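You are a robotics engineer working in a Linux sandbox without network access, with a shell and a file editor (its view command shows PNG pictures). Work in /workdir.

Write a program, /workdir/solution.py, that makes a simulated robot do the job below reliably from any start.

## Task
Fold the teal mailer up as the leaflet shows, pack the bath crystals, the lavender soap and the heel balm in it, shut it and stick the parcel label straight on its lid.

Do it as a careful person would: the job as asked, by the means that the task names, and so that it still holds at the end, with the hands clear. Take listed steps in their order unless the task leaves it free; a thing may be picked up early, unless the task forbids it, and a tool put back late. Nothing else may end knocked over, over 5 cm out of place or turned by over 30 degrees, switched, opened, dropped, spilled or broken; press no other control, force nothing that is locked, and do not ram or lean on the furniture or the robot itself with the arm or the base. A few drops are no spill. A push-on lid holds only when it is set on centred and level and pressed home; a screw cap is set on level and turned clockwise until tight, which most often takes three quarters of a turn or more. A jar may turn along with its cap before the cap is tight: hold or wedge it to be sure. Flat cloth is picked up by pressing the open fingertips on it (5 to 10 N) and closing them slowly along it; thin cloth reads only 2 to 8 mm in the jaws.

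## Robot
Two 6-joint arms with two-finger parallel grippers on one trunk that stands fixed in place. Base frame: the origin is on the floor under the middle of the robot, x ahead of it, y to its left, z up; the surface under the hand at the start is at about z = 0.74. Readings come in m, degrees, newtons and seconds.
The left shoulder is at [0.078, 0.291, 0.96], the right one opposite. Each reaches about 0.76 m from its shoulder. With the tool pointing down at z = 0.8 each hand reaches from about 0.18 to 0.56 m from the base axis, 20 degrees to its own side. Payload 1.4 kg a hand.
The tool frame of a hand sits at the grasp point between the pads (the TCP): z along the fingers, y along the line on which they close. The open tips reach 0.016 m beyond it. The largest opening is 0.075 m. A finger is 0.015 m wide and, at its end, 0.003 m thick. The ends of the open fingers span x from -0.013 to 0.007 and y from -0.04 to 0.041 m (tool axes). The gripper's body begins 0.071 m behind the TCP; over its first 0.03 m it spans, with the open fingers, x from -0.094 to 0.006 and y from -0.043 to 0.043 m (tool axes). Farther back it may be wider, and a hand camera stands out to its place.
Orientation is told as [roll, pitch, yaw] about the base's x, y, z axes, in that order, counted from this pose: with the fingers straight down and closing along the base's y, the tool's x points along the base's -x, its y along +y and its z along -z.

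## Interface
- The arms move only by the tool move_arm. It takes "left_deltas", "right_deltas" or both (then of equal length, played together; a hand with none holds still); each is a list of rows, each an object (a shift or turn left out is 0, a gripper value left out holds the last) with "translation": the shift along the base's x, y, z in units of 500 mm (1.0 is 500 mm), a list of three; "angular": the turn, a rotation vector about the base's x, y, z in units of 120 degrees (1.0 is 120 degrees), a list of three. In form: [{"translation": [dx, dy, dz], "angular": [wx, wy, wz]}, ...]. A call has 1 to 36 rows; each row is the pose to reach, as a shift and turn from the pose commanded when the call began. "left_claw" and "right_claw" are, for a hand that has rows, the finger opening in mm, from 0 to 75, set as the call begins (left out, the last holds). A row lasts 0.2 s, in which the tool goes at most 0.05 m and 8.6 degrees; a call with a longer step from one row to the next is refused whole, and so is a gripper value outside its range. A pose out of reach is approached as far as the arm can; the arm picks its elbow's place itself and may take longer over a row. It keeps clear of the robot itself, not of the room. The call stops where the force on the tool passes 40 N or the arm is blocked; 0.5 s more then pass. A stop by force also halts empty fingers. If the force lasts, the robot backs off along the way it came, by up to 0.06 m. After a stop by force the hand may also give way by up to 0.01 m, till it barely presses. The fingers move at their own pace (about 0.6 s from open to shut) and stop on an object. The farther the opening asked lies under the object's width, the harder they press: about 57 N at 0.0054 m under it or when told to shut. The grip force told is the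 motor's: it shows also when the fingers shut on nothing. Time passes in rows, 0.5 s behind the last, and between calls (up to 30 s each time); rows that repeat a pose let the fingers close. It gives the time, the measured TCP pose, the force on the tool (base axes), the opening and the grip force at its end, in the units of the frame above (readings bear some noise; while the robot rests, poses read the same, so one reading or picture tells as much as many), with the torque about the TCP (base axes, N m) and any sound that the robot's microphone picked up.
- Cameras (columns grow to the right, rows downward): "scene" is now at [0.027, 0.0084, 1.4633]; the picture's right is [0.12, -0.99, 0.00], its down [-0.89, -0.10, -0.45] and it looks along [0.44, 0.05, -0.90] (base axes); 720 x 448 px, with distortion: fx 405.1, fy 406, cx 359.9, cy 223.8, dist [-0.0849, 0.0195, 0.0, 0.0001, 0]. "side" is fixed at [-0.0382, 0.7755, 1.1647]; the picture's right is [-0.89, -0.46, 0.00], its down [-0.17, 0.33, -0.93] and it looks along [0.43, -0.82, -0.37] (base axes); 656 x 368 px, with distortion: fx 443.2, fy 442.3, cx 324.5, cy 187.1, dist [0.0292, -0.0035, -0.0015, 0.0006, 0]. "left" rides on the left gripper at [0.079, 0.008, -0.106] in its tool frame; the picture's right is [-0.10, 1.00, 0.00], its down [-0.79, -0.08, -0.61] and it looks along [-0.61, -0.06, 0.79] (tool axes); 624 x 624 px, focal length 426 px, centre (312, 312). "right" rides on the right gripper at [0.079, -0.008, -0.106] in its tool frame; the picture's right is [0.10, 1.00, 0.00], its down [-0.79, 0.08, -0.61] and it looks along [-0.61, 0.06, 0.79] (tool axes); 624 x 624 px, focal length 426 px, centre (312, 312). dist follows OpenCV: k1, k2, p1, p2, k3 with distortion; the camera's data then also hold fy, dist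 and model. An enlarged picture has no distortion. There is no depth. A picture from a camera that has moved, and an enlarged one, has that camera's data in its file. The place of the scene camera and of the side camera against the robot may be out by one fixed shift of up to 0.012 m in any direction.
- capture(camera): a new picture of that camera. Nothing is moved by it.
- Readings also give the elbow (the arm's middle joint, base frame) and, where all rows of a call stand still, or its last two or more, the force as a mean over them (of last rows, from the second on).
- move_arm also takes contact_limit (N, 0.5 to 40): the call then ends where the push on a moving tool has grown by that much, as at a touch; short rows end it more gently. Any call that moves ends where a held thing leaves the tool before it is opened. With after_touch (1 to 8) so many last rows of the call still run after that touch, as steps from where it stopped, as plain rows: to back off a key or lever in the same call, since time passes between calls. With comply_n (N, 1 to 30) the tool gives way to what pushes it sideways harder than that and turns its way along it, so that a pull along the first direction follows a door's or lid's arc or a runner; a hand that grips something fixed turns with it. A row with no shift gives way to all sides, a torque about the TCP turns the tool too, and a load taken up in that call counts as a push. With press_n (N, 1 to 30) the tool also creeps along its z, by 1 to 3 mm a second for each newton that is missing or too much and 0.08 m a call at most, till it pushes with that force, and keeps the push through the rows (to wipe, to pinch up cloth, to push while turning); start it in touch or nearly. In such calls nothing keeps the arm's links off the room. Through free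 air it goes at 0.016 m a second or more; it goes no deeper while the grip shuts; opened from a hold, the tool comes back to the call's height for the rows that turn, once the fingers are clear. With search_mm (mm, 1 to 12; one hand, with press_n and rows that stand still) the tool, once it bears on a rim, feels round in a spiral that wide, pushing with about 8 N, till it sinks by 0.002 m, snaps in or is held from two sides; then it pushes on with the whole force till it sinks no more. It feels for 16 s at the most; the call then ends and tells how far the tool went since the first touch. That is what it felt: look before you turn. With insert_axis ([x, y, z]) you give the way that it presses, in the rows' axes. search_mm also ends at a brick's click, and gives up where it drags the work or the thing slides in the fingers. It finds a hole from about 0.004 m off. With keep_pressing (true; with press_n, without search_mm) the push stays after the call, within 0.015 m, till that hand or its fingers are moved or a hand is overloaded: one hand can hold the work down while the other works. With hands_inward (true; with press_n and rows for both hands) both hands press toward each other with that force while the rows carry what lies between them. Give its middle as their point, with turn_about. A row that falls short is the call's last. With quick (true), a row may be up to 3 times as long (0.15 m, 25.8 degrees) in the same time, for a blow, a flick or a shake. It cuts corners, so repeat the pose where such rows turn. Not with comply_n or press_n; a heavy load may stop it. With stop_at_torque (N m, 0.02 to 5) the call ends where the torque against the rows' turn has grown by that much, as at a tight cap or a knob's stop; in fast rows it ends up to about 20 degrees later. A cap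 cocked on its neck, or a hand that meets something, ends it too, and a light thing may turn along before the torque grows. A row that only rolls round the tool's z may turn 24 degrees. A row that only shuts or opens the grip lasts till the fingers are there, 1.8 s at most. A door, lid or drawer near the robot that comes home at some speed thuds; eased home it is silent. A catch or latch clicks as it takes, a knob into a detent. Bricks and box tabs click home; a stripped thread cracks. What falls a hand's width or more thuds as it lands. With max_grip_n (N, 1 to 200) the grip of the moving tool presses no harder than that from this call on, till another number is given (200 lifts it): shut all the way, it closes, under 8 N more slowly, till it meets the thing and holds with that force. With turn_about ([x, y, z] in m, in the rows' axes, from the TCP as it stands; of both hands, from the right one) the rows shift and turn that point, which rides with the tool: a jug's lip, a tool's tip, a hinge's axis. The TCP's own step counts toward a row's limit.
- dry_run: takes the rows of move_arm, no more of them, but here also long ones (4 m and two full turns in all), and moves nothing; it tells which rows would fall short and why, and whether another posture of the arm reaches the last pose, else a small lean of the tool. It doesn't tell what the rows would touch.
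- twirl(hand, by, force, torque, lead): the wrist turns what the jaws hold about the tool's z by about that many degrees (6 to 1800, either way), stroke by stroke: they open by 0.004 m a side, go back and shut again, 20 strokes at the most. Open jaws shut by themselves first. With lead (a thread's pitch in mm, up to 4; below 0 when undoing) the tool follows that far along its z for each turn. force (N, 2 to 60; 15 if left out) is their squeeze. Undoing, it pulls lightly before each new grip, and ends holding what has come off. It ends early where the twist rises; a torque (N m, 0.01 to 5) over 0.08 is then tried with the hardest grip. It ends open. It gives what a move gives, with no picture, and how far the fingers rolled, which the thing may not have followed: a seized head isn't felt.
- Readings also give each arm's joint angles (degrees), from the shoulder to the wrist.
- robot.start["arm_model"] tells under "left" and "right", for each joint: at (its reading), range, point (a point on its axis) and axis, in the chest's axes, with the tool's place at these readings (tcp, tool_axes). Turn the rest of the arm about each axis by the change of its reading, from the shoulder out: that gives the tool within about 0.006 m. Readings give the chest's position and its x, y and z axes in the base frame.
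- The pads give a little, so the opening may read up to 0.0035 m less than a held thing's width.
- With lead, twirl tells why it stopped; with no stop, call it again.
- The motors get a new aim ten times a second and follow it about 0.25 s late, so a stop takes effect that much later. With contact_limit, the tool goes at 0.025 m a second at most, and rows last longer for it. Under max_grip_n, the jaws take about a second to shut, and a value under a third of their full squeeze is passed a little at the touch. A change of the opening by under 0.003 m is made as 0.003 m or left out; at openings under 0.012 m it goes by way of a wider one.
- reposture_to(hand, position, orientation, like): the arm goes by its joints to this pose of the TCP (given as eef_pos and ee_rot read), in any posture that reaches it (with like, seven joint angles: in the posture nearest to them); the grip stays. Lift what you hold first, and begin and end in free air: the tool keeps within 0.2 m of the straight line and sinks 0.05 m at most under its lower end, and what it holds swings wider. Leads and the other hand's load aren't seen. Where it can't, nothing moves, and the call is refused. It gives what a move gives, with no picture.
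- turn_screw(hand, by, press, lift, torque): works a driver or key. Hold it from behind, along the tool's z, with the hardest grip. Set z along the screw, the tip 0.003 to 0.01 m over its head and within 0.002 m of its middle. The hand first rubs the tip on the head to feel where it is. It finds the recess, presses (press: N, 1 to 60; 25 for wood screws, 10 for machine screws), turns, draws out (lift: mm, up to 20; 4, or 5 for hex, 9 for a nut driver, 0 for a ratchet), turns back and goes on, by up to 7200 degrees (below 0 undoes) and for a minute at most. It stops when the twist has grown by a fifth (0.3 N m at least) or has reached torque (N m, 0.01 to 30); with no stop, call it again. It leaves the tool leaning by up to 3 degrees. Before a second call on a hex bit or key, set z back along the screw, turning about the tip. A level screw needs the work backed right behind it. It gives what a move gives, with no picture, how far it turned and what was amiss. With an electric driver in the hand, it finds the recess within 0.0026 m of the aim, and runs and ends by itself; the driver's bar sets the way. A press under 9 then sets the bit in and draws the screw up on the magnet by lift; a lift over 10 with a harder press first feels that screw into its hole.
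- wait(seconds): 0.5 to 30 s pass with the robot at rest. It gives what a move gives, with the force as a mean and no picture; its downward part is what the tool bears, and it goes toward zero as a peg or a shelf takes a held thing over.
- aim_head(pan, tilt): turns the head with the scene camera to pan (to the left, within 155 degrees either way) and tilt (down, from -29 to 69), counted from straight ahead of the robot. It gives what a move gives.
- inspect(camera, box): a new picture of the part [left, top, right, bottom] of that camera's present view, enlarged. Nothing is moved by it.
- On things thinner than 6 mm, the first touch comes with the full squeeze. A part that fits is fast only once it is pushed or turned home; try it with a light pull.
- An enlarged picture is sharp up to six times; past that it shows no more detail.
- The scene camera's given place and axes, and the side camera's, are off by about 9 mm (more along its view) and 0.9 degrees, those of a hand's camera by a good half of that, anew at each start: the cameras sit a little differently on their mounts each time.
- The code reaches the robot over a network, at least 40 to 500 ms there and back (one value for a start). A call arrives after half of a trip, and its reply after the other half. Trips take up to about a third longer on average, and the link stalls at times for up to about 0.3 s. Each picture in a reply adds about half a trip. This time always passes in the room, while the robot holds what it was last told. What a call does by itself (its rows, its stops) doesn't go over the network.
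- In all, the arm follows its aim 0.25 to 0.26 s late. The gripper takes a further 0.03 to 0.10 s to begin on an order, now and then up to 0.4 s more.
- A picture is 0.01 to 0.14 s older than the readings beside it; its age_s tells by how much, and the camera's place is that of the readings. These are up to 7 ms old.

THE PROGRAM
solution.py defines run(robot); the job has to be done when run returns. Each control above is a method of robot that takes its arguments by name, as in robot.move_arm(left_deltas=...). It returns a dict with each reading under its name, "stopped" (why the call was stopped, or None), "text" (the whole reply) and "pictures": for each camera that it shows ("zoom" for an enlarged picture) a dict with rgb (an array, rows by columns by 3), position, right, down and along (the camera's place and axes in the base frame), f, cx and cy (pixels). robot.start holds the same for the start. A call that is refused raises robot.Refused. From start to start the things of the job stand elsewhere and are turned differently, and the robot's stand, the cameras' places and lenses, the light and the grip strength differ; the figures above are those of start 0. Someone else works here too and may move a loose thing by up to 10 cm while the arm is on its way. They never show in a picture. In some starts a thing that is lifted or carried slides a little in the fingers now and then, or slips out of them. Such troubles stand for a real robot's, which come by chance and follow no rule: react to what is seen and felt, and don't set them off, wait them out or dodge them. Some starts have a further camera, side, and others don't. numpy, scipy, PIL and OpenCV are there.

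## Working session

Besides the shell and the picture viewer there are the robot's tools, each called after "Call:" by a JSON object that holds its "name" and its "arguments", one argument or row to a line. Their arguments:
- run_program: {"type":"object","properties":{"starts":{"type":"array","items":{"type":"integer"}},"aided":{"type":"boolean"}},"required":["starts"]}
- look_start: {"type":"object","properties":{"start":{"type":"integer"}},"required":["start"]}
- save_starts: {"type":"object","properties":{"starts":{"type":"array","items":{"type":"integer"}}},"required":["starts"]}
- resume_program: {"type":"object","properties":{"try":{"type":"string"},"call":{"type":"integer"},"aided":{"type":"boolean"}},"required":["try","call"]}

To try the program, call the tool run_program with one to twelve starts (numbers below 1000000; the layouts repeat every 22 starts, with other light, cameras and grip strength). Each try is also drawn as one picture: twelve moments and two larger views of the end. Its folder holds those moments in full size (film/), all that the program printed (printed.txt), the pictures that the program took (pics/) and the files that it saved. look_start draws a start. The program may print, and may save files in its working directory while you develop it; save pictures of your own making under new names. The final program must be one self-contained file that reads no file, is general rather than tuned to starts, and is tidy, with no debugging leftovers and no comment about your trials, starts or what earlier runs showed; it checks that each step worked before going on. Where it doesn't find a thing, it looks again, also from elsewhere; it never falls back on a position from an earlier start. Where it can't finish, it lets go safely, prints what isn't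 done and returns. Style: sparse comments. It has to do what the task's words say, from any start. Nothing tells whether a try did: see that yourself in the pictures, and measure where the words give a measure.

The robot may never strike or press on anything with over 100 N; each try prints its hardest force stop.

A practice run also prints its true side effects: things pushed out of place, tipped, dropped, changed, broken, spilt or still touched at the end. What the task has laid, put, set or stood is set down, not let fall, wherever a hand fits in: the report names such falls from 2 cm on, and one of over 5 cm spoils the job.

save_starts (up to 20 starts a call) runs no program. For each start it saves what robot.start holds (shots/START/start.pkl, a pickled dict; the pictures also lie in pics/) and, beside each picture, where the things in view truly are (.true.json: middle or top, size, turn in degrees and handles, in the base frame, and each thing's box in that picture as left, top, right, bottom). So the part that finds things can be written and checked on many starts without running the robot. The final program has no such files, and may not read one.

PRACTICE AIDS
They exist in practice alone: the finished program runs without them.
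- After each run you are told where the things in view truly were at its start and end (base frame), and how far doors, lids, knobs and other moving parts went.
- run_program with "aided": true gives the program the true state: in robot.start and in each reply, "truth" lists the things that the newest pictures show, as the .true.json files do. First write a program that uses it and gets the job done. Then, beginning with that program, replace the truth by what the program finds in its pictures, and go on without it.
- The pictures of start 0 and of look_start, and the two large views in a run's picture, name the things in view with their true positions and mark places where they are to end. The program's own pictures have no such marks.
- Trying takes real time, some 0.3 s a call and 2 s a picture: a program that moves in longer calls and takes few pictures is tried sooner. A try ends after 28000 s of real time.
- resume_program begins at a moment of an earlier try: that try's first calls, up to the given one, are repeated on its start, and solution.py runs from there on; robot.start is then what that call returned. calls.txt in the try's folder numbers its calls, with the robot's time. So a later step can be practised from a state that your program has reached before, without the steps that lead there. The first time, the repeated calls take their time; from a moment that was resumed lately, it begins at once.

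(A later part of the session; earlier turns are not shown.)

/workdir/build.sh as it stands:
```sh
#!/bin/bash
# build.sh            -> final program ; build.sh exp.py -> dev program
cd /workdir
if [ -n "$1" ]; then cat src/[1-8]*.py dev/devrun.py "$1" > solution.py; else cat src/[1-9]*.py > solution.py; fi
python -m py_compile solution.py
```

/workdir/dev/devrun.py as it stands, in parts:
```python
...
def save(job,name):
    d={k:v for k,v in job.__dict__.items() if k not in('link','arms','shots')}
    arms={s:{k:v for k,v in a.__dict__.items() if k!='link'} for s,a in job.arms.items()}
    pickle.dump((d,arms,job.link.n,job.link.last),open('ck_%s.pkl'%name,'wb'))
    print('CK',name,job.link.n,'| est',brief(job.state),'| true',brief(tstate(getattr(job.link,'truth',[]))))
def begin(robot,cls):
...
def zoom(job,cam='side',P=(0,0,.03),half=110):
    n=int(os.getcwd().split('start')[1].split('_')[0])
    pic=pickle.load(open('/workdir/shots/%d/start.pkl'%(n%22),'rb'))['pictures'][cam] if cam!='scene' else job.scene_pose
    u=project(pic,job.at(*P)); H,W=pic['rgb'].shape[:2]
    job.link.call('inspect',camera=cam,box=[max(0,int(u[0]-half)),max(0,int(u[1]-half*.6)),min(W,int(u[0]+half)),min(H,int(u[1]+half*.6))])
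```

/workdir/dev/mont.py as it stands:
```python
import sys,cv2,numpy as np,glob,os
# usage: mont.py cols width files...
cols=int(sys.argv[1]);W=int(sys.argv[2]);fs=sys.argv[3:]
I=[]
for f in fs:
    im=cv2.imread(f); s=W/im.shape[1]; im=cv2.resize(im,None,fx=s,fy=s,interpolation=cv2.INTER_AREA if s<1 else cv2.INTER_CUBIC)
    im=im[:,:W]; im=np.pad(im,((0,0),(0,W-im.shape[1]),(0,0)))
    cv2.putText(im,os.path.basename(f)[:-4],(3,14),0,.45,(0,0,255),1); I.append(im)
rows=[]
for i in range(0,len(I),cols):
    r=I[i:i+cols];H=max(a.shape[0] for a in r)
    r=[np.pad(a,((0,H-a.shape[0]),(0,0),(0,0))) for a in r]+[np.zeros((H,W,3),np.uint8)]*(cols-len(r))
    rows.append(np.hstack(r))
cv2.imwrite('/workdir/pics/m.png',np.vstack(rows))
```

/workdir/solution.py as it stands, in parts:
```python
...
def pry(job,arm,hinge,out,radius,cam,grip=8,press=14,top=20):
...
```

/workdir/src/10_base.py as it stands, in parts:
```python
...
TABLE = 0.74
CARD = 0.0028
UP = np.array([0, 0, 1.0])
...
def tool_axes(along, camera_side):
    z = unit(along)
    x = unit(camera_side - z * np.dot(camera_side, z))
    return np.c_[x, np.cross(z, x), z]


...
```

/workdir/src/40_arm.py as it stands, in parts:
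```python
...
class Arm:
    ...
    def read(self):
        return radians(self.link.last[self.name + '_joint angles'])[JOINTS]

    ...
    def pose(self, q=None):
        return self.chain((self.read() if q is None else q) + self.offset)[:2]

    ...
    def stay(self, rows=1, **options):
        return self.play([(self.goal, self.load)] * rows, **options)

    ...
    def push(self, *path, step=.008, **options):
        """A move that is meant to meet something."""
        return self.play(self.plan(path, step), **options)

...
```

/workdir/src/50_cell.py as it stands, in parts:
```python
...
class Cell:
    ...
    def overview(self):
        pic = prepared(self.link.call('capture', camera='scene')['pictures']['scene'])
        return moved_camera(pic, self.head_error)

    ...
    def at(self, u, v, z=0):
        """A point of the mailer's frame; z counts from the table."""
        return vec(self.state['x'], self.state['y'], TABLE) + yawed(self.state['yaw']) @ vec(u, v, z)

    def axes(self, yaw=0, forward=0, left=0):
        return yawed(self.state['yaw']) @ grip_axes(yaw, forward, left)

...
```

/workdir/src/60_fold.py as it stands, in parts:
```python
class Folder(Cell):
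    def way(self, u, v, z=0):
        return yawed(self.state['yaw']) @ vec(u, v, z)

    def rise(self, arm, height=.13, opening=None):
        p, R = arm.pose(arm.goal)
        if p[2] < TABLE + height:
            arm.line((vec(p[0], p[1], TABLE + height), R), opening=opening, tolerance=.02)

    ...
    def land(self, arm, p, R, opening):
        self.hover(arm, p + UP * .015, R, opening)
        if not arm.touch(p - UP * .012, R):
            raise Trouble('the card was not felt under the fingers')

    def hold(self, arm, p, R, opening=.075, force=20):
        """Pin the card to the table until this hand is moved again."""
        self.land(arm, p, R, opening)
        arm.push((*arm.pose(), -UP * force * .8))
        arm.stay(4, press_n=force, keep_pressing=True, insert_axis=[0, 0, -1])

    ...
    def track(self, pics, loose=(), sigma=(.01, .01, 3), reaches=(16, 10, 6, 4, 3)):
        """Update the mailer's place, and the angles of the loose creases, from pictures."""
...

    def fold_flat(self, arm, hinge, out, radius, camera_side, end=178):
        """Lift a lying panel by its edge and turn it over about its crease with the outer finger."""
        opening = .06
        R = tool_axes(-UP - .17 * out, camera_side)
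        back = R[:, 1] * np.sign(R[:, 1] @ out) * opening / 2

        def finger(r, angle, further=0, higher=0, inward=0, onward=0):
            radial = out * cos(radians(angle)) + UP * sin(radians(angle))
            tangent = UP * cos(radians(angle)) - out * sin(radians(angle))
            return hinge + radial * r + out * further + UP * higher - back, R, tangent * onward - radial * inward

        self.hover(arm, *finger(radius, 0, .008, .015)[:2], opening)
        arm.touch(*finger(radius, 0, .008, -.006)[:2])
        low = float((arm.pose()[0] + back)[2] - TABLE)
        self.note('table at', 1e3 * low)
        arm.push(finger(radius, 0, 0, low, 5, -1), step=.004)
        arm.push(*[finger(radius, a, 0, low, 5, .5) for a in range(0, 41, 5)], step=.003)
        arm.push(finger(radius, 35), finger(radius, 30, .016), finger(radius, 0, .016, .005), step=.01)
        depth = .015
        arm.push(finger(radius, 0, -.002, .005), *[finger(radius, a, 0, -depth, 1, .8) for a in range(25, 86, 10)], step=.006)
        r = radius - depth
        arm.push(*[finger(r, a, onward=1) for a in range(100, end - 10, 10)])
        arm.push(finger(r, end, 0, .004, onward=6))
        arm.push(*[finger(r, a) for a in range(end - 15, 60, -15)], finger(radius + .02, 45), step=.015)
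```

```bash
cd /workdir
python - <<'EOF'
s=open('src/60_fold.py').read()
i=s.index('    def fold_flat')
s=s[:i]+'''    def pry(self, arm, hinge, out, radius, camera_side):
        """Raise a lying panel a little: one fingertip pins its neighbour, the other grips its edge and tilts up."""
        pivot = hinge - out * (.075 - radius) / 2 + UP * CARD

        def hand(tilt, opening, force=14):
            R = tool_axes(out * sin(radians(tilt)) - UP * cos(radians(tilt)), camera_side)
            return pivot + R[:, 1] * np.sign(R[:, 1] @ out) * opening / 2, R, -UP * force

        p, R, _ = hand(-3, .075)
        self.land(arm, p, R, .075)
        pivot[2] += arm.pose()[0][2] - p[2]
        arm.push(hand(-3, .075))
        arm.stay(6, opening=radius - .015, max_grip_n=8)
        width = arm.width()
        arm.push(*[hand(tilt, width) for tilt in (5, 15, 25)], step=.004)
        arm.stay(3, opening=.075)
        arm.push(hand(25, width, 0))
        self.rise(arm)

    def turn_over(self, arm, hinge, out, radius, camera_side):
        """Get the outer finger under a raised panel and lay the panel over on its neighbour."""
        opening, tilt = .04, radians(22)
        R = tool_axes(-out * sin(tilt) - UP * cos(tilt), camera_side)
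        outer = R[:, 1] * np.sign(R[:, 1] @ out) * opening / 2

        def finger(r, angle, lift=0, inward=0, onward=0):
            radial = out * cos(radians(angle)) + UP * sin(radians(angle))
            tangent = UP * cos(radians(angle)) - out * sin(radians(angle))
            return hinge + radial * r + UP * lift - outer, R, tangent * onward - radial * inward

        self.land(arm, *finger(radius + .01, 0)[:2], opening)
        low = (arm.pose()[0] + outer)[2] - TABLE + .001
        r = radius - .018
        arm.push(*[finger(radius - .003, a, low, 2.5) for a in (0, 10, 20, 28)], step=.004)
        arm.push(finger(r + .006, 45, 0, 1), *[finger(r, a, onward=.5) for a in range(60, 170, 15)], finger(r, 178, .006, onward=5))
        arm.push(*[finger(r, a) for a in range(160, 60, -20)], finger(radius + .02, 50), step=.015)
'''
open('src/60_fold.py','w').write(s)
EOF
cat > dev/e.py <<'EOF'
RESUME='026_start0/ck_slid.pkl'
def run(robot):
    job=begin(robot,Folder); L,R=job.arms[1],job.arms[-1]
    job.state.update(x=.384,y=.029,yaw=4.)
    job.verbose=True
    F=job.at(-.059,.07),job.way(-1,0),.063,job.way(0,1)
    job.pry(L,*F)
    job.hold(R,job.at(.035,-.107,CARD),job.axes(0,10))
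    job.turn_over(L,*F)
    job.rise(L); job.rise(R); zoom(job)
    save(job,'front')
    F=job.at(.085,.095),job.way(0,1),.054,job.way(-1,0)
    job.pry(L,*F)
    job.hold(R,job.at(.09,-.095,CARD),job.axes(0,15))
    job.turn_over(L,*F)
    job.rise(L); zoom(job)
    save(job,'earL')
EOF
./build.sh dev/e.py
```

```text
(no output)
```

Call:
{"name": "resume_program", "arguments": {
  "try": "026_start0",
  "call": 81,
  "aided": true
}}

```text
start 0: the program crashed; ended at 267 s after 35 calls; force stops 0; side effects: gift box back is still touched; picture: runs/031_start0/film.png
truly, at the start (base frame, m): teal mailer middle [0.345, 0.034, 0.741], turned -94.0 degrees; bath crystals middle [0.48, 0.276, 0.748], turned -140.0 degrees; teal mailer inside top [0.349, 0.034, 0.743], turned -94.0 degrees; lavender soap middle [0.407, 0.4, 0.748], turned 60.0 degrees; heel balm middle [0.299, -0.25, 0.748], turned -10.0 degrees; parcel label middle [0.506, -0.308, 0.815], turned -117.0 degrees; teal mailer right front ear middle [0.249, -0.081, 0.741], turned to -0.0 degrees (shut 90.0, open 0.0); teal mailer right outer wall middle [0.338, -0.096, 0.741], turned to -0.0 degrees (shut 90.0, open 0.0); teal mailer right wall top middle [0.335, -0.13, 0.741], turned to 0.0 degrees (shut 90.0, open 0.0); teal mailer front wall middle [0.255, 0.04, 0.741], turned to 0.0 degrees (shut 90.0, open 0.0); teal mailer left front ear middle [0.264, 0.161, 0.741], turned to -0.0 degrees (shut 90.0, open 0.0); teal mailer left outer wall middle [0.353, 0.164, 0.741], turned to -0.0 degrees (shut 90.0, open 0.0); teal mailer right inner wall middle [0.333, -0.165, 0.741], turned to 0.0 degrees (shut 90.0, open 0.0); teal mailer left wall top middle [0.356, 0.199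, 0.741], turned to 0.0 degrees (shut 90.0, open 0.0); teal mailer left inner wall middle [0.358, 0.233, 0.741], turned to 0.0 degrees (shut 90.0, open 0.0); teal mailer right back ear middle [0.427, -0.092, 0.741], turned to 0.0 degrees (shut 90.0, open 0.0)
truly, at the end (base frame, m): teal mailer middle [0.382, 0.029, 0.742], turned -87.0 degrees; bath crystals middle [0.48, 0.276, 0.748], turned -140.0 degrees; teal mailer inside top [0.386, 0.029, 0.743], turned -87.0 degrees; lavender soap middle [0.407, 0.4, 0.748], turned 60.0 degrees; heel balm middle [0.299, -0.25, 0.748], turned -10.0 degrees; parcel label middle [0.506, -0.308, 0.815], turned -117.0 degrees; teal mailer left back ear middle [0.465, 0.154, 0.745], turned to 8.4 degrees (shut 90.0, open 0.0); teal mailer left outer wall middle [0.376, 0.158, 0.742], turned to 0.0 degrees (shut 90.0, open 0.0); teal mailer left lid wing middle [0.557, 0.147, 0.742], turned to 0.2 degrees (shut 90.0, open 0.0); teal mailer left wall top middle [0.374, 0.193, 0.742], turned to 0.1 degrees (shut 90.0, open 0.0); teal mailer left inner wall middle [0.373, 0.227, 0.742], turned to -0.0 degrees (shut 90.0, open 0.0); teal mailer back wall middle [0.473, 0.033, 0.741], turned to -0.0 degrees (shut 90.0, open 0.0); teal mailer right outer wall middle [0.388, -0.101, 0.742], turned to 0.0 degrees (shut 90.0, open 0.0); teal mailer right back ear middle [0.477, -0.088, 0.742], turned to 0.0 degrees (shut 90.0, open 0.0); teal mailer right wall top middle [0.39, -0.136, 0.742], turned to 0.0 degrees (shut 90.0, open 0.0); teal mailer lid middle [0.561, 0.037, 0.741], turned to 0.0 degrees (shut 90.0, open 0.0)
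truly, parts that move: teal mailer right front ear turns from 90 (shut) to 0 (open) degrees: -0 at the start, -0 to -0 on the way, 0 at the end; teal mailer right outer wall turns from 90 (shut) to 0 (open) degrees: -0 at the start, -0 to 0.1 on the way, 0 at the end; teal mailer right wall top turns from 90 (shut) to 0 (open) degrees: 0 at the start, 0 to 0 on the way, 0 at the end; teal mailer front wall turns from 90 (shut) to 0 (open) degrees: 0 at the start, 0 to 7.3 on the way, 7.3 at the end; teal mailer left front ear turns from 90 (shut) to 0 (open) degrees: -0 at the start, -0 to -0 on the way, 0 at the end; teal mailer left outer wall turns from 90 (shut) to 0 (open) degrees: -0 at the start, -0 to 0.1 on the way, 0 at the end; teal mailer right inner wall turns from 90 (shut) to 0 (open) degrees: 0 at the start, 0 to 0 on the way, 0 at the end; teal mailer left wall top turns from 90 (shut) to 0 (open) degrees: 0 at the start, 0 to 0.1 on the way, 0.1 at the end
95 r 34,-109,5 at 33,-109,1 F-2,-3,19 w74.8  (385,30,4.0) front=5
96 l -82,70,130 at -85,67,129 F-0,0,-1 w74.8  (385,30,4.0) front=5
97 l -113,70,130 at -118,71,126 F1,-3,-0 w40.7  (385,30,4.0) front=5
98 l -113,70,22 at -117,70,18 F0,-1,1 w40.7  (385,30,4.0) front=5
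99 l -113,70,22 at -114,71,18 F1,-1,-2 w40.7  (385,30,4.0) front=5
100 l -113,70,22 at -114,72,21 F-1,1,-1 w40.7  (385,30,4.0) front=5
101 l -113,70,-5 at -114,71,9 F-1,-1,2 w40.7 stopped in row 6 (left hand):  (385,30,4.0) front=5
102 l -93,70,38 at -90,69,38 F0,0,-0 w40.7  (386,30,3.0) front=7
103 l 5,70,15 at -2,75,9 F-2,-0,4 w40.7  (386,30,3.0) front=7
104 l -94,70,71 at -94,73,70 F1,-1,-0 w40.7  (386,30,3.0) front=7
105 l -94,70,130 at -95,73,129 F1,1,-1 w40.7  (386,30,3.0) front=7
106 r 34,-109,130 at 33,-109,120 F-1,-0,-1 w75.0  (383,29,3.0) front=7
CK front 107 | est (384,29,4.0)  | true (383,29,3.0) front=7
108 l -94,70,130 at -93,72,132 F-0,-0,-1 w40.7  (383,29,3.0) front=7
109 l 85,122,130 at 86,124,131 F-3,2,-1 w74.8  (383,29,3.0) 
110 l 85,122,16 at 84,124,17 F0,-1,1 w74.8  (383,29,3.0) 
111 l 85,122,-11 at 85,123,0 F-1,-0,1 w74.6 stopped in row 7 (left hand):  (383,29,3.0) 
112 l 85,122,0 at 83,123,-3 F1,-2,14 w74.6  (383,29,3.0) 
113 l 85,122,0 at 83,123,-4 F-0,1,15 w62.7  (383,34,3.0) 
114 l 85,113,15 at 84,116,8 F0,2,11 w45.3  (383,31,3.0) beL=8
115 l 85,113,15 at 83,128,19 F1,2,4 w74.6  (382,30,3.0) beL=8
116 l 85,113,15 at 83,126,20 F1,0,3 w74.6  (382,29,3.0) beL=8
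Traceback (most recent call last):
  File "solution.py", line 727, in run
    job.pry(L,*F)
    ~~~~~~~^^^^^^
  File "solution.py", line 639, in pry
    self.rise(arm)
    ~~~~~~~~~^^^^^
  File "solution.py", line 572, in rise
    arm.line((vec(p[0], p[1], TABLE + height), R), opening=opening, tolerance=.02)
    ~~~~~~~~^^^^^^^^^^^^^^^^^^^^^^^^^^^^^^^^^^^^^^^^^^^^^^^^^^^^^^^^^^^^^^^^^^^^^^
  File "solution.py", line 434, in line
    self.free(self.plan(path, step), opening, tolerance)
              ~~~~~~~~~^^^^^^^^^^^^
  File "solution.py", line 385, in plan
    q = self.solve(p0 + (p - p0) * k, turn(w * k) @ R0, q)
  File "solution.py", line 367, in solve
    raise OutOfReach(f'the {self.name} hand cannot reach {np.round(p, 3)}')
<run_path>.OutOfReach: the left hand cannot reach [0.461 0.148 0.801]
```

```bash
cd /workdir; head -16 runs/031_start0/printed.txt; ls runs/031_start0/pics runs/030_start0/pics; python dev/mont.py 2 700 runs/030_start0/pics/*zoom*.png
```

```text
82 l -90,70,130 at -90,72,129 F0,1,1 w75.0  (384,29,4.0) 
83 l -90,70,16 at -91,70,17 F0,1,1 w75.0  (384,29,4.0) 
84 l -90,70,-11 at -90,70,1 F-1,0,2 w75.0 stopped in row 6 (left hand):  (384,29,4.0) 
85 l -90,70,1 at -92,69,0 F3,-2,16 w74.8  (384,29,4.0) 
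86 l -90,70,1 at -95,70,-1 F1,-2,12 w63.8  (383,30,4.0) 
87 l -82,70,17 at -86,70,11 F-2,-0,12 w47.7  (383,29,4.0) front=4
88 l -82,70,17 at -96,70,18 F-2,-1,15 w73.9  (383,29,4.0) front=4
89 l -82,70,17 at -97,71,21 F1,-1,3 w74.4  (384,29,4.0) front=4
90 l -82,70,130 at -85,68,129 F-0,-0,-1 w74.8  (385,30,4.0) front=5
91 r 35,-107,130 at 36,-111,129 F-1,-0,1 w75.0  (385,30,4.0) front=5
92 r 35,-107,18 at 36,-108,18 F0,-0,1 w75.0  (385,30,4.0) front=5
93 r 35,-107,-9 at 34,-109,5 F1,1,0 w75.0 stopped in row 6 (right hand): (385,30,4.0) front=5
94 r 34,-109,5 at 33,-109,1 F-1,-3,17 w74.8  (385,30,4.0) front=5
95 r 34,-109,5 at 33,-109,1 F-2,-3,19 w74.8  (385,30,4.0) front=5
96 l -82,70,130 at -85,67,129 F-0,0,-1 w74.8  (385,30,4.0) front=5
97 l -113,70,130 at -118,71,126 F1,-3,-0 w40.7  (385,30,4.0) front=5
runs/030_start0/pics:
110_scene.json
110_scene.png
117_zoom.json
117_zoom.png
123_zoom.json
123_zoom.png

runs/031_start0/pics:
110_scene.json
110_scene.png
141_zoom.json
141_zoom.png
```

View /workdir/pics/m.png

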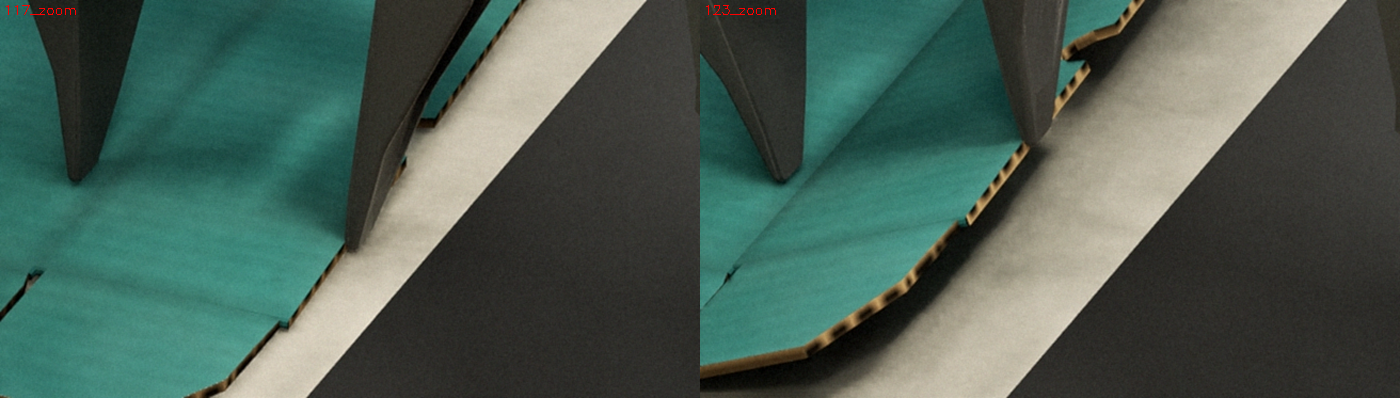

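```bash
cd /workdir; python - <<'EOF'
s=open('src/60_fold.py').read()
i=s.index('    def pry'); j=s.index('    def turn_over')
s=s[:i]+'''    def pry(self, arm, hinge, out, radius, camera_side, lean=np.zeros(3)):
        """Raise a lying panel a little: one fingertip pins its neighbour, the other grips its edge and tilts up."""
        pivot = hinge - out * (.075 - radius) / 2 + UP * CARD

        def hand(tilt, opening, force=14):
            R = tool_axes(out * sin(radians(tilt)) - UP * cos(radians(tilt)) + lean, camera_side)
            return pivot + R[:, 1] * np.sign(R[:, 1] @ out) * opening / 2, R, -UP * force

        p, R, _ = hand(-3, .075)
        self.land(arm, p, R, .075)
        pivot[2] += arm.pose()[0][2] - p[2]
        good = 0
        for _ in range(6):
            arm.push(hand(-3, .075), opening=.075)
            arm.stay(6, opening=radius - .015, max_grip_n=10)
            width = arm.width()
            arm.push(*[hand(tilt, width) for tilt in (5, 15, 25)], step=.003)
            good += arm.width() > radius - .008
            arm.stay(3, opening=.075)
            if good == 2:
                break
        arm.push(hand(10, .075, 0))
        arm.push((arm.pose(arm.goal)[0] + UP * .04, R), step=.02)

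'''+s[j:]
open('src/60_fold.py','w').write(s)
EOF
sed -i 's/job.pry(L,\*F)\n    job.hold(R,job.at(.09/X/' dev/e.py
cat > dev/e.py <<'EOF'
RESUME='026_start0/ck_slid.pkl'
def run(robot):
    job=begin(robot,Folder); L,R=job.arms[1],job.arms[-1]
    job.state.update(x=.384,y=.029,yaw=4.)
    job.verbose=True
    F=job.at(-.059,.07),job.way(-1,0),.063,job.way(0,1)
    job.pry(L,*F)
    job.hold(R,job.at(.035,-.107,CARD),job.axes(0,10))
    job.turn_over(L,*F)
    job.rise(L); job.rise(R); zoom(job)
    save(job,'front')
    F=job.at(.085,.095),job.way(0,1),.054,job.way(-1,0)
    job.pry(L,*F,lean=job.way(.25,0))
    job.hold(R,job.at(.09,-.095,CARD),job.axes(0,15))
    job.turn_over(L,*F)
    zoom(job)
    save(job,'earL')
EOF
./build.sh dev/e.py
```

```text
(no output)
```

Call:
{"name": "resume_program", "arguments": {
  "try": "026_start0",
  "call": 81,
  "aided": true
}}

```text
start 0: the program ran to its end; ended at 387 s after 79 calls; force stops 0; side effects: gift box is still touched; gift box back is still touched; picture: runs/032_start0/film.png
truly, at the start (base frame, m): teal mailer middle [0.345, 0.034, 0.741], turned -94.0 degrees; bath crystals middle [0.48, 0.276, 0.748], turned -140.0 degrees; teal mailer inside top [0.349, 0.034, 0.743], turned -94.0 degrees; lavender soap middle [0.407, 0.4, 0.748], turned 60.0 degrees; heel balm middle [0.299, -0.25, 0.748], turned -10.0 degrees; parcel label middle [0.506, -0.308, 0.815], turned -117.0 degrees; teal mailer right front ear middle [0.249, -0.081, 0.741], turned to -0.0 degrees (shut 90.0, open 0.0); teal mailer right outer wall middle [0.338, -0.096, 0.741], turned to -0.0 degrees (shut 90.0, open 0.0); teal mailer right wall top middle [0.335, -0.13, 0.741], turned to 0.0 degrees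 (shut 90.0, open 0.0); teal mailer front wall middle [0.255, 0.04, 0.741], turned to 0.0 degrees (shut 90.0, open 0.0); teal mailer left front ear middle [0.264, 0.161, 0.741], turned to -0.0 degrees (shut 90.0, open 0.0); teal mailer left outer wall middle [0.353, 0.164, 0.741], turned to -0.0 degrees (shut 90.0, open 0.0); teal mailer right inner wall middle [0.333, -0.165, 0.741], turned to 0.0 degrees (shut 90.0, open 0.0); teal mailer left wall top middle [0.356, 0.199, 0.741], turned to 0.0 degrees (shut 90.0, open 0.0); teal mailer left inner wall middle [0.358, 0.233, 0.741], turned to 0.0 degrees (shut 90.0, open 0.0); teal mailer right back ear middle [0.427, -0.092, 0.741], turned to 0.0 degrees (shut 90.0, open 0.0)
truly, at the end (base frame, m): teal mailer middle [0.42, -0.005, 0.742], turned -99.0 degrees; bath crystals middle [0.526, 0.299, 0.748], turned -127.0 degrees; teal mailer inside top [0.424, -0.005, 0.743], turned -99.0 degrees; lavender soap middle [0.407, 0.4, 0.748], turned 60.0 degrees; heel balm middle [0.299, -0.25, 0.748], turned -10.0 degrees; parcel label middle [0.506, -0.308, 0.815], turned -117.0 degrees; teal mailer back wall middle [0.51, -0.02, 0.741], turned to -0.0 degrees (shut 90.0, open 0.0); teal mailer left wall top middle [0.447, 0.158, 0.742], turned to -0.0 degrees (shut 90.0, open 0.0); teal mailer right back ear middle [0.488, -0.139, 0.742], turned to 0.2 degrees (shut 90.0, open 0.0); teal mailer left inner wall middle [0.453, 0.192, 0.742], turned to 0.0 degrees (shut 90.0, open 0.0); teal mailer left outer wall middle [0.442, 0.124, 0.742], turned to -0.0 degrees (shut 90.0, open 0.0); teal mailer right outer wall middle [0.399, -0.133, 0.742], turned to 0.0 degrees (shut 90.0, open 0.0); teal mailer left back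 ear middle [0.528, 0.1, 0.742], turned to 0.0 degrees (shut 90.0, open 0.0); teal mailer lid middle [0.597, -0.034, 0.741], turned to 0.0 degrees (shut 90.0, open 0.0); teal mailer right lid wing middle [0.58, -0.143, 0.742], turned to 0.2 degrees (shut 90.0, open 0.0); teal mailer left front ear middle [0.353, 0.129, 0.749], turned to 0.0 degrees (shut 90.0, open 0.0)
truly, parts that move: teal mailer right front ear turns from 90 (shut) to 0 (open) degrees: -0 at the start, -0 to -0 on the way, 0 at the end; teal mailer right outer wall turns from 90 (shut) to 0 (open) degrees: -0 at the start, -0 to 0.1 on the way, 0 at the end; teal mailer right wall top turns from 90 (shut) to 0 (open) degrees: 0 at the start, 0 to 0.2 on the way, 0.2 at the end; teal mailer front wall turns from 90 (shut) to 0 (open) degrees: 0 at the start, 0 to 38.1 on the way, 14.3 at the end; teal mailer left front ear turns from 90 (shut) to 0 (open) degrees: -0 at the start, -0 to -0 on the way, 0 at the end; teal mailer left outer wall turns from 90 (shut) to 0 (open) degrees: -0 at the start, -0 to -0 on the way, -0 at the end; teal mailer right inner wall turns from 90 (shut) to 0 (open) degrees: 0 at the start, 0 to 0 on the way, 0 at the end; teal mailer left wall top turns from 90 (shut) to 0 (open) degrees: 0 at the start, 0 to 0.3 on the way, -0 at the end
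at 83,132,-0 F1,1,14 w38.5  (420,31,-10.0) 
121 l 85,102,14 at 83,127,11 F0,5,13 w39.4  (420,31,-10.0) 
122 l 85,102,14 at 83,140,20 F2,6,16 w73.7  (420,31,-10.0) 
123 l 85,122,4 at 81,148,1 F2,5,15 w74.4  (420,31,-10.0) 
124 l 85,122,4 at 81,140,-0 F0,3,12 w39.2  (420,31,-10.0) 
125 l 85,102,15 at 81,134,10 F0,6,13 w37.6  (420,31,-10.0) 
126 l 85,102,15 at 81,145,21 F1,7,16 w73.5  (420,28,-10.0) 
127 l 85,122,4 at 79,154,2 F2,5,17 w74.1  (420,28,-10.0) 
128 l 85,122,4 at 78,142,-0 F1,3,14 w40.0  (419,27,-10.0) 
129 l 85,103,15 at 79,135,11 F-0,5,13 w38.7  (419,27,-10.0) 
130 l 85,103,15 at 80,147,21 F1,6,17 w73.3  (419,26,-10.0) 
131 l 85,122,4 at 77,156,2 F2,5,17 w73.9  (419,26,-10.0) 
132 l 85,122,4 at 77,143,-1 F1,4,13 w40.3  (418,27,-10.0) 
133 l 85,103,15 at 79,136,11 F0,6,14 w39.2  (418,27,-10.0) 
134 l 85,103,15 at 78,146,22 F1,6,17 w73.7  (418,24,-10.0) 
135 l 85,122,4 at 76,156,2 F2,5,16 w74.4  (418,24,-10.0) 
136 l 85,122,4 at 76,143,-0 F1,3,15 w40.0  (418,25,-10.0) 
137 l 85,103,15 at 77,136,11 F0,6,13 w38.9  (418,25,-10.0) 
138 l 85,103,15 at 78,147,21 F2,5,17 w73.7  (417,23,-10.0) 
139 l 85,122,4 at 76,157,2 F2,6,18 w74.4  (417,23,-10.0) 
140 l 85,122,4 at 76,143,-1 F-1,3,14 w40.3  (417,25,-10.0) 
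141 l 85,103,15 at 77,136,11 F-0,6,14 w39.2  (417,25,-10.0) 
142 l 85,103,15 at 77,148,21 F-1,7,16 w73.7  (417,23,-10.0) 
143 l 85,121,13 at 82,124,10 F2,-2,-0 w75.0  (420,-5,-9.0) 
144 l 85,121,53 at 85,122,50 F1,-1,-0 w75.0  (420,-5,-9.0) 
145 r 34,-108,130 at 33,-110,126 F2,1,1 w75.0  (420,-5,-9.0) 
146 r 90,-95,130 at 87,-98,122 F-3,-2,-1 w75.0  (420,-5,-9.0) 
147 r 90,-95,18 at 88,-96,14 F-0,0,1 w75.0  (420,-5,-9.0) 
148 r 90,-95,18 at 88,-96,13 F4,1,-1 w75.0  (420,-5,-9.0) 
149 r 90,-95,18 at 90,-96,15 F-1,-1,-2 w75.0  (420,-5,-9.0) 
150 r 90,-95,-9 at 90,-94,4 F-1,0,2 w75.0 stopped in row 6 (right hand): (420,-5,-9.0) 
151 r 90,-94,4 at 88,-96,1 F-1,-0,18 w75.0  (420,-5,-9.0) 
152 r 90,-94,4 at 87,-95,1 F-2,-0,19 w75.0  (420,-5,-9.0) 
153 l 85,121,130 at 82,123,122 F-1,-0,-1 w75.0  (420,-5,-9.0) front=14
154 l 85,140,130 at 85,140,128 F0,-1,-0 w53.9  (420,-5,-9.0) front=14
155 l 85,140,22 at 85,140,23 F-0,-0,0 w38.9  (420,-5,-9.0) 
156 l 85,140,-5 at 84,140,8 F0,0,2 w38.9 stopped in row 7 (left hand):  (420,-5,-9.0) 
157 l 85,121,33 at 85,113,30 F0,-1,-0 w38.9  (420,-5,-9.0) 
158 l 85,40,15 at 82,45,7 F-2,2,4 w38.9  (420,-5,-9.0) 
159 l 85,124,64 at 84,124,60 F2,0,-0 w38.9  (420,-5,-9.0) 
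CK earL 160 | est (384,29,4.0)  | true (420,-5,-9.0)
```

```bash
cd /workdir; cut -c1-130 runs/032_start0/printed.txt | head -32
```

```text
82 l -90,70,130 at -90,72,129 F0,1,1 w75.0  (384,29,4.0) 
83 l -90,70,16 at -91,70,18 F0,1,1 w75.0  (384,29,4.0) 
84 l -90,70,-11 at -90,70,1 F-1,0,2 w75.0 stopped in row 6 (left hand):  (384,29,4.0) 
85 l -90,70,1 at -92,69,0 F3,-2,14 w74.8  (384,29,4.0) 
86 l -90,70,1 at -95,70,-0 F-0,-1,14 w64.7  (383,30,4.0) 
87 l -82,70,17 at -87,71,11 F-3,-0,11 w47.3  (384,29,4.0) 
88 l -82,70,17 at -97,71,18 F-3,-1,15 w74.1  (384,29,4.0) 
89 l -90,70,1 at -103,71,0 F-2,-2,15 w74.8  (384,29,4.0) 
90 l -90,70,1 at -98,70,-1 F-2,-1,13 w57.2  (383,29,4.0) 
91 l -79,70,16 at -91,71,15 F-4,0,14 w57.0  (383,29,4.0) front=29
92 l -79,70,16 at -96,71,18 F-4,-0,15 w74.1  (383,29,4.0) front=9
93 l -90,70,1 at -102,70,0 F-4,-2,18 w74.6  (383,29,4.0) front=9
94 l -90,70,1 at -98,70,-1 F-3,-2,13 w59.2  (381,29,4.0) front=8
95 l -80,70,16 at -91,71,15 F-4,1,12 w59.0  (381,29,4.0) front=38
96 l -80,70,16 at -98,72,19 F-3,-1,14 w74.1  (382,29,4.0) front=13
97 l -90,70,10 at -94,73,10 F1,-1,-1 w74.8  (386,30,4.0) front=13
98 l -90,70,50 at -90,69,47 F1,-2,-1 w74.8  (386,30,4.0) front=13
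99 r 35,-107,130 at 38,-109,131 F-3,-2,-0 w75.0  (386,30,4.0) front=13
100 r 35,-107,18 at 39,-107,17 F1,-0,0 w75.0  (386,30,4.0) front=13
101 r 35,-107,18 at 37,-107,17 F0,1,0 w75.0  (386,30,4.0) front=13
102 r 35,-107,-9 at 34,-108,3 F-0,-0,1 w75.0 stopped in row 6 (right hand): (386,30,4.0) front=13
103 r 34,-108,3 at 33,-108,1 F0,-1,17 w75.0  (386,30,4.0) front=13
104 r 34,-108,3 at 32,-108,0 F-1,-2,19 w75.0  (386,30,4.0) front=13
105 l -90,70,130 at -91,71,125 F-0,-0,-1 w74.8  (386,30,4.0) front=13
106 l -113,70,130 at -114,70,128 F1,-1,0 w53.9  (386,30,4.0) front=13
107 l -113,70,22 at -115,71,21 F0,-0,1 w38.9  (386,30,4.0) front=13
108 l -113,70,-5 at -114,70,8 F-1,1,3 w38.9 stopped in row 6 (left hand):  (386,30,4.0) front=13
109 l -93,70,38 at -95,69,34 F-0,1,-2 w39.2  (386,30,4.0) front=26
110 l 5,70,15 at -42,98,4 F-9,3,10 w39.4  (425,36,-10.0) front=4
111 l -94,70,71 at -94,71,70 F1,-1,-0 w38.9  (425,36,-10.0) front=14
112 l -94,70,130 at -95,71,130 F1,-0,-1 w38.9  (425,36,-10.0) front=14
113 r 34,-108,130 at 31,-110,119 F1,0,-0 w75.0  (420,34,-10.0) front=14
```

```bash
cd /workdir; python - <<'EOF'
s=open('src/60_fold.py').read()
i=s.index('    def pry')
s=s[:i]+'''    def pry(self, arm, hinge, out, radius, camera_side, lean=np.zeros(3)):
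        """Raise a lying panel a little: one fingertip pins its neighbour, the other grips its edge and tilts up."""
        pivot = hinge - out * (.075 - radius) / 2 + UP * CARD

        def hand(tilt, opening=.075, force=0, lift=0):
            R = tool_axes(out * sin(radians(tilt)) - UP * cos(radians(tilt)) + lean, camera_side)
            return pivot + UP * lift + R[:, 1] * np.sign(R[:, 1] @ out) * opening / 2, R, -UP * force

        p, R, _ = hand(-2)
        self.land(arm, p, R, .075)
        pivot[2] += arm.pose()[0][2] - p[2]
        good = 0
        for _ in range(5):
            arm.push(hand(-2), hand(-.5, force=14))
            arm.push(hand(-.5, radius + .005, 14), *[hand(-.5, radius + .005, 14)] * 5, opening=radius - .015, max_grip_n=10)
            width = arm.width()
            arm.push(*[hand(tilt, width, 14) for tilt in (5, 15, 25)], step=.003)
            good += arm.width() > radius - .008
            arm.push(hand(25, .075, 14), hand(25, .075, 14), hand(20), hand(-2, lift=.012), opening=.075, step=.012)
            if good == 2:
                break

    def turn_over(self, arm, hinge, out, radius, camera_side, start, tilt=25):
        """Get the outer finger under a raised panel and lay the panel over on its neighbour."""
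        opening = .04
        R = tool_axes(-out * sin(radians(tilt)) - UP * cos(radians(tilt)), camera_side)
        outer = R[:, 1] * np.sign(R[:, 1] @ out) * opening / 2

        def finger(r, angle, past=0, inward=0, onward=0):
            radial = out * cos(radians(angle)) + UP * sin(radians(angle))
            tangent = UP * cos(radians(angle)) - out * sin(radians(angle))
            return hinge + radial * r + R[:, 2] * past - outer, R, tangent * onward - radial * inward

        self.land(arm, *finger(radius + .008, 0)[:2], opening)
        low = (arm.pose()[0] + outer)[2] - TABLE + .002
        past = (radius * sin(radians(start)) - low) / cos(radians(tilt))
        r = radius - .018
        arm.push(*[finger(radius - .002, a, past, 2) for a in np.linspace(start, 45, 5)], step=.004)
        arm.push(finger(r, 90 - tilt, 0, 1), *[finger(r, a, onward=.5) for a in range(80, 170, 15)])
        arm.push(finger(r, 172, onward=5))
        arm.push(*[finger(r, a) for a in range(160, 60, -20)], finger(radius + .02, 50), step=.015)
'''
open('src/60_fold.py','w').write(s)
EOF
cat > dev/e.py <<'EOF'
RESUME='026_start0/ck_slid.pkl'
def run(robot):
    job=begin(robot,Folder); L,R=job.arms[1],job.arms[-1]
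    job.state.update(x=.384,y=.029,yaw=4.)
    job.verbose=True
    F=lambda:(job.at(-.059,.07),job.way(-1,0),.063,job.way(0,1))
    job.pry(L,*F()); job.rise(L)
    job.hold(R,job.at(.035,-.107,CARD),job.axes(0,10))
    job.track([job.overview()],['front'])
    job.turn_over(L,*F(),job.state['front'])
    job.rise(L); job.rise(R); zoom(job)
    job.track([job.overview()],['front'])
    save(job,'front')
    F=lambda:(job.at(.085,.095),job.way(0,1),.054,job.way(-1,0))
    job.pry(L,*F(),lean=job.way(.25,0))
    job.hold(R,job.at(.09,-.095,CARD),job.axes(0,15))
    job.turn_over(L,*F(),16,35)
    zoom(job)
    save(job,'earL')
EOF
./build.sh dev/e.py
```

```text
(no output)
```

Call:
{"name": "resume_program", "arguments": {
  "try": "026_start0",
  "call": 81,
  "aided": true
}}

```text
start 0: the program ran to its end; ended at 355 s after 70 calls; force stops 0; side effects: gift box back is still touched; gift box right back ear is still touched; picture: runs/033_start0/film.png
truly, at the start (base frame, m): teal mailer middle [0.345, 0.034, 0.741], turned -94.0 degrees; bath crystals middle [0.48, 0.276, 0.748], turned -140.0 degrees; teal mailer inside top [0.349, 0.034, 0.743], turned -94.0 degrees; lavender soap middle [0.407, 0.4, 0.748], turned 60.0 degrees; heel balm middle [0.299, -0.25, 0.748], turned -10.0 degrees; parcel label middle [0.506, -0.308, 0.815], turned -117.0 degrees; teal mailer right front ear middle [0.249, -0.081, 0.741], turned to -0.0 degrees (shut 90.0, open 0.0); teal mailer right outer wall middle [0.338, -0.096, 0.741], turned to -0.0 degrees (shut 90.0, open 0.0); teal mailer right wall top middle [0.335, -0.13, 0.741], turned to 0.0 degrees (shut 90.0, open 0.0); teal mailer front wall middle [0.255, 0.04, 0.741], turned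 to 0.0 degrees (shut 90.0, open 0.0); teal mailer left front ear middle [0.264, 0.161, 0.741], turned to -0.0 degrees (shut 90.0, open 0.0); teal mailer left outer wall middle [0.353, 0.164, 0.741], turned to -0.0 degrees (shut 90.0, open 0.0); teal mailer right inner wall middle [0.333, -0.165, 0.741], turned to 0.0 degrees (shut 90.0, open 0.0); teal mailer left wall top middle [0.356, 0.199, 0.741], turned to 0.0 degrees (shut 90.0, open 0.0); teal mailer left inner wall middle [0.358, 0.233, 0.741], turned to 0.0 degrees (shut 90.0, open 0.0); teal mailer right back ear middle [0.427, -0.092, 0.741], turned to 0.0 degrees (shut 90.0, open 0.0)
truly, at the end (base frame, m): teal mailer middle [0.387, 0.018, 0.742], turned -89.0 degrees; bath crystals middle [0.48, 0.276, 0.748], turned -140.0 degrees; teal mailer inside top [0.391, 0.018, 0.743], turned -89.0 degrees; lavender soap middle [0.407, 0.4, 0.748], turned 60.0 degrees; heel balm middle [0.299, -0.25, 0.748], turned -10.0 degrees; parcel label middle [0.506, -0.308, 0.815], turned -117.0 degrees; teal mailer right back ear middle [0.479, -0.102, 0.741], turned to -0.0 degrees (shut 90.0, open 0.0); teal mailer left back ear middle [0.474, 0.114, 0.768], turned to 92.2 degrees (shut 90.0, open 0.0); teal mailer back wall middle [0.478, 0.02, 0.741], turned to -0.0 degrees (shut 90.0, open 0.0); teal mailer right lid wing middle [0.57, -0.089, 0.742], turned to 0.4 degrees (shut 90.0, open 0.0); teal mailer right outer wall middle [0.39, -0.112, 0.742], turned to -0.0 degrees (shut 90.0, open 0.0); teal mailer left outer wall middle [0.384, 0.148, 0.742], turned to 0.0 degrees (shut 90.0, open 0.0); teal mailer left wall top middle [0.384, 0.182, 0.742], turned to 0.0 degrees (shut 90.0, open 0.0); teal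 mailer right wall top middle [0.391, -0.147, 0.742], turned to 0.2 degrees (shut 90.0, open 0.0); teal mailer lid middle [0.567, 0.022, 0.741], turned to 0.0 degrees (shut 90.0, open 0.0); teal mailer left inner wall middle [0.383, 0.217, 0.742], turned to -0.0 degrees (shut 90.0, open 0.0)
truly, parts that move: teal mailer right front ear turns from 90 (shut) to 0 (open) degrees: -0 at the start, -0 to -0 on the way, 0 at the end; teal mailer right outer wall turns from 90 (shut) to 0 (open) degrees: -0 at the start, -0 to 0.1 on the way, -0 at the end; teal mailer right wall top turns from 90 (shut) to 0 (open) degrees: 0 at the start, 0 to 0.2 on the way, 0.2 at the end; teal mailer front wall turns from 90 (shut) to 0 (open) degrees: 0 at the start, 0 to 27.4 on the way, 8.4 at the end; teal mailer left front ear turns from 90 (shut) to 0 (open) degrees: -0 at the start, -0 to -0 on the way, -0 at the end; teal mailer left outer wall turns from 90 (shut) to 0 (open) degrees: -0 at the start, -0 to -0 on the way, 0 at the end; teal mailer right inner wall turns from 90 (shut) to 0 (open) degrees: 0 at the start, 0 to 0 on the way, 0 at the end; teal mailer left wall top turns from 90 (shut) to 0 (open) degrees: 0 at the start, 0 to 0.1 on the way, 0 at the end
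23 at -114,72,20 F1,1,1 w41.8  (389,29,3.0) front=7
115 l -112,70,23 at -113,71,21 F-0,-1,-1 w41.8  (389,29,3.0) front=7
116 l -112,70,-4 at -113,73,10 F-0,-0,2 w41.6 stopped in row 5 (left hand):  (389,29,3.0) front=7
117 l -82,70,47 at -91,77,37 F-0,-0,-1 w38.7  (391,30,2.0) front=8
118 l -0,70,27 at 0,74,26 F-0,1,0 w38.7  (391,30,2.0) front=8
119 l 4,70,15 at -4,78,10 F-2,1,6 w38.7  (391,30,2.0) front=8
120 l -94,70,72 at -94,73,72 F2,-1,-1 w38.7  (391,30,2.0) front=8
121 l -94,70,130 at -94,74,129 F1,-0,-1 w38.7  (391,30,2.0) front=8
122 r 35,-106,130 at 34,-108,119 F-1,-1,-1 w75.0  (388,29,2.0) front=8
track (386,30,1.9) front=9 0.613
CK front 124 | est (386,30,1.9) front=9 | true (388,29,2.0) front=8
125 l -95,68,130 at -94,70,132 F0,0,-0 w38.7  (388,29,2.0) front=8
126 l 85,122,130 at 84,123,128 F-3,2,-0 w74.8  (388,29,2.0) 
127 l 85,122,16 at 86,124,18 F-2,-0,2 w74.8  (388,29,2.0) 
128 l 85,122,-11 at 84,123,1 F0,0,0 w74.8 stopped in row 7 (left hand):  (388,29,2.0) 
129 l 85,122,2 at 81,122,-2 F0,3,14 w74.6  (388,29,2.0) 
130 l 85,114,2 at 81,117,-2 F-0,3,16 w64.2  (388,29,2.0) 
131 l 85,114,16 at 81,116,10 F1,2,13 w46.2  (388,27,2.0) 
132 l 85,122,13 at 81,123,11 F0,-1,0 w75.0  (387,19,1.0) beL=5
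133 l 85,122,2 at 78,121,-2 F-0,2,14 w74.8  (387,19,1.0) beL=5
134 l 85,114,2 at 78,113,-2 F1,2,16 w53.9  (387,20,1.0) beL=5
135 l 85,109,14 at 78,109,11 F-2,2,17 w51.0  (387,20,1.0) beL=32
136 l 85,122,13 at 81,123,11 F2,-0,-0 w75.0  (387,18,1.0) beL=9
137 r 38,-105,130 at 36,-109,121 F-2,-1,0 w75.0  (387,18,1.0) beL=9
138 r 90,-95,130 at 89,-98,123 F-4,-1,-0 w75.0  (387,18,1.0) beL=9
139 r 90,-95,18 at 90,-96,17 F-0,-1,0 w75.0  (387,18,1.0) beL=9
140 r 90,-95,-9 at 90,-95,4 F-1,-2,2 w75.0 stopped in row 6 (right hand): (387,18,1.0) beL=9
141 r 90,-95,4 at 88,-95,0 F0,0,17 w75.0  (387,18,1.0) beL=9
142 r 90,-95,4 at 89,-96,1 F0,0,19 w75.0  (387,18,1.0) beL=9
143 l 85,122,130 at 80,125,123 F1,0,-1 w75.0  (387,18,1.0) beL=9
144 l 85,141,130 at 85,140,130 F-1,0,0 w42.0  (387,18,1.0) beL=9
145 l 85,141,26 at 85,141,26 F-0,0,1 w38.9  (387,18,1.0) beL=9
146 l 85,141,-1 at 83,140,9 F0,-1,1 w38.9 stopped in row 7 (left hand):  (387,18,1.0) beL=9
147 l 85,105,33 at 84,108,25 F0,2,-1 w39.2  (387,18,1.0) beL=28
148 l 85,46,27 at 85,50,27 F-3,1,2 w38.9  (387,18,1.0) beL=135
149 l 85,43,16 at 85,45,14 F-1,1,6 w38.9  (387,18,1.0) beL=172
150 l 85,126,68 at 85,127,65 F-0,1,-1 w38.9  (387,18,1.0) beL=92
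CK earL 151 | est (386,30,1.9) front=9 | true (387,18,1.0) beL=92
```

```bash
cd /workdir; cut -c1-130 runs/033_start0/printed.txt | head -38
```

```text
82 l -90,70,130 at -89,72,129 F0,1,1 w75.0  (384,29,4.0) 
83 l -90,70,16 at -91,70,18 F0,1,1 w75.0  (384,29,4.0) 
84 l -90,70,-11 at -91,71,1 F-1,-0,0 w75.0 stopped in row 6 (left hand):  (384,29,4.0) 
85 l -90,70,2 at -92,72,-1 F-2,-0,15 w74.8  (384,29,4.0) 
86 l -87,70,2 at -90,71,-0 F-3,-1,14 w70.8  (384,29,4.0) 
87 l -85,70,18 at -80,71,11 F-1,-1,13 w49.5  (384,29,4.0) front=2
88 l -90,70,13 at -92,72,13 F1,-1,0 w75.0  (384,30,4.0) front=2
89 l -90,70,2 at -94,74,0 F-3,-1,15 w74.8  (384,30,4.0) front=2
90 l -87,70,2 at -92,75,-0 F-3,-1,16 w67.8  (384,29,4.0) front=2
91 l -84,70,17 at -82,74,11 F0,0,13 w49.5  (384,29,4.0) front=6
92 l -90,70,13 at -92,73,13 F1,-2,-1 w75.0  (385,29,4.0) front=6
93 l -90,70,2 at -93,74,-0 F-2,-1,16 w74.8  (385,29,4.0) front=6
94 l -87,70,2 at -91,74,-0 F-3,-1,16 w67.5  (384,29,4.0) front=6
95 l -84,70,17 at -81,73,11 F-1,1,12 w49.5  (385,29,4.0) front=6
96 l -90,70,13 at -93,73,12 F2,-1,-1 w74.6  (385,29,4.0) front=6
97 l -90,70,2 at -95,76,-0 F-4,-1,15 w74.4  (385,29,4.0) front=6
98 l -87,70,2 at -92,75,0 F-3,0,16 w64.5  (385,29,4.0) front=6
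99 l -82,70,16 at -82,75,11 F-1,0,13 w48.2  (384,29,4.0) front=6
100 l -90,70,13 at -93,74,13 F1,-2,-0 w75.0  (384,29,4.0) front=6
101 l -90,70,2 at -93,75,-0 F-2,0,15 w74.8  (384,29,4.0) front=6
102 l -87,70,2 at -91,74,0 F-3,0,16 w67.8  (384,29,4.0) front=6
103 l -84,70,17 at -88,74,14 F-4,0,14 w58.5  (386,29,3.0) front=27
104 l -90,70,13 at -93,73,13 F1,-1,-0 w74.6  (389,29,3.0) front=7
105 l -90,70,130 at -93,73,128 F0,-0,-1 w74.6  (389,29,3.0) front=7
106 r 35,-107,130 at 38,-112,129 F-3,-1,-1 w75.0  (389,29,3.0) front=7
107 r 35,-107,18 at 37,-106,18 F0,-0,1 w75.0  (389,29,3.0) front=7
108 r 35,-107,-9 at 37,-106,3 F-1,-1,2 w74.8 stopped in row 6 (right hand): (389,29,3.0) front=7
109 r 37,-106,3 at 35,-107,0 F-0,-0,19 w75.0  (389,29,3.0) front=7
110 r 37,-106,3 at 36,-107,0 F-2,-2,20 w75.0  (389,29,3.0) front=7
track (387,30,3.3) front=7 0.539
112 l -94,68,130 at -96,71,129 F-1,0,-0 w74.6  (389,29,3.0) front=7
113 l -112,70,130 at -113,71,125 F-0,-0,-1 w53.7  (389,29,3.0) front=7
114 l -112,70,23 at -114,72,20 F1,1,1 w41.8  (389,29,3.0) front=7
115 l -112,70,23 at -113,71,21 F-0,-1,-1 w41.8  (389,29,3.0) front=7
116 l -112,70,-4 at -113,73,10 F-0,-0,2 w41.6 stopped in row 5 (left hand):  (389,29,3.0) front=7
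117 l -82,70,47 at -91,77,37 F-0,-0,-1 w38.7  (391,30,2.0) front=8
118 l -0,70,27 at 0,74,26 F-0,1,0 w38.7  (391,30,2.0) front=8
119 l 4,70,15 at -4,78,10 F-2,1,6 w38.7  (391,30,2.0) front=8
```

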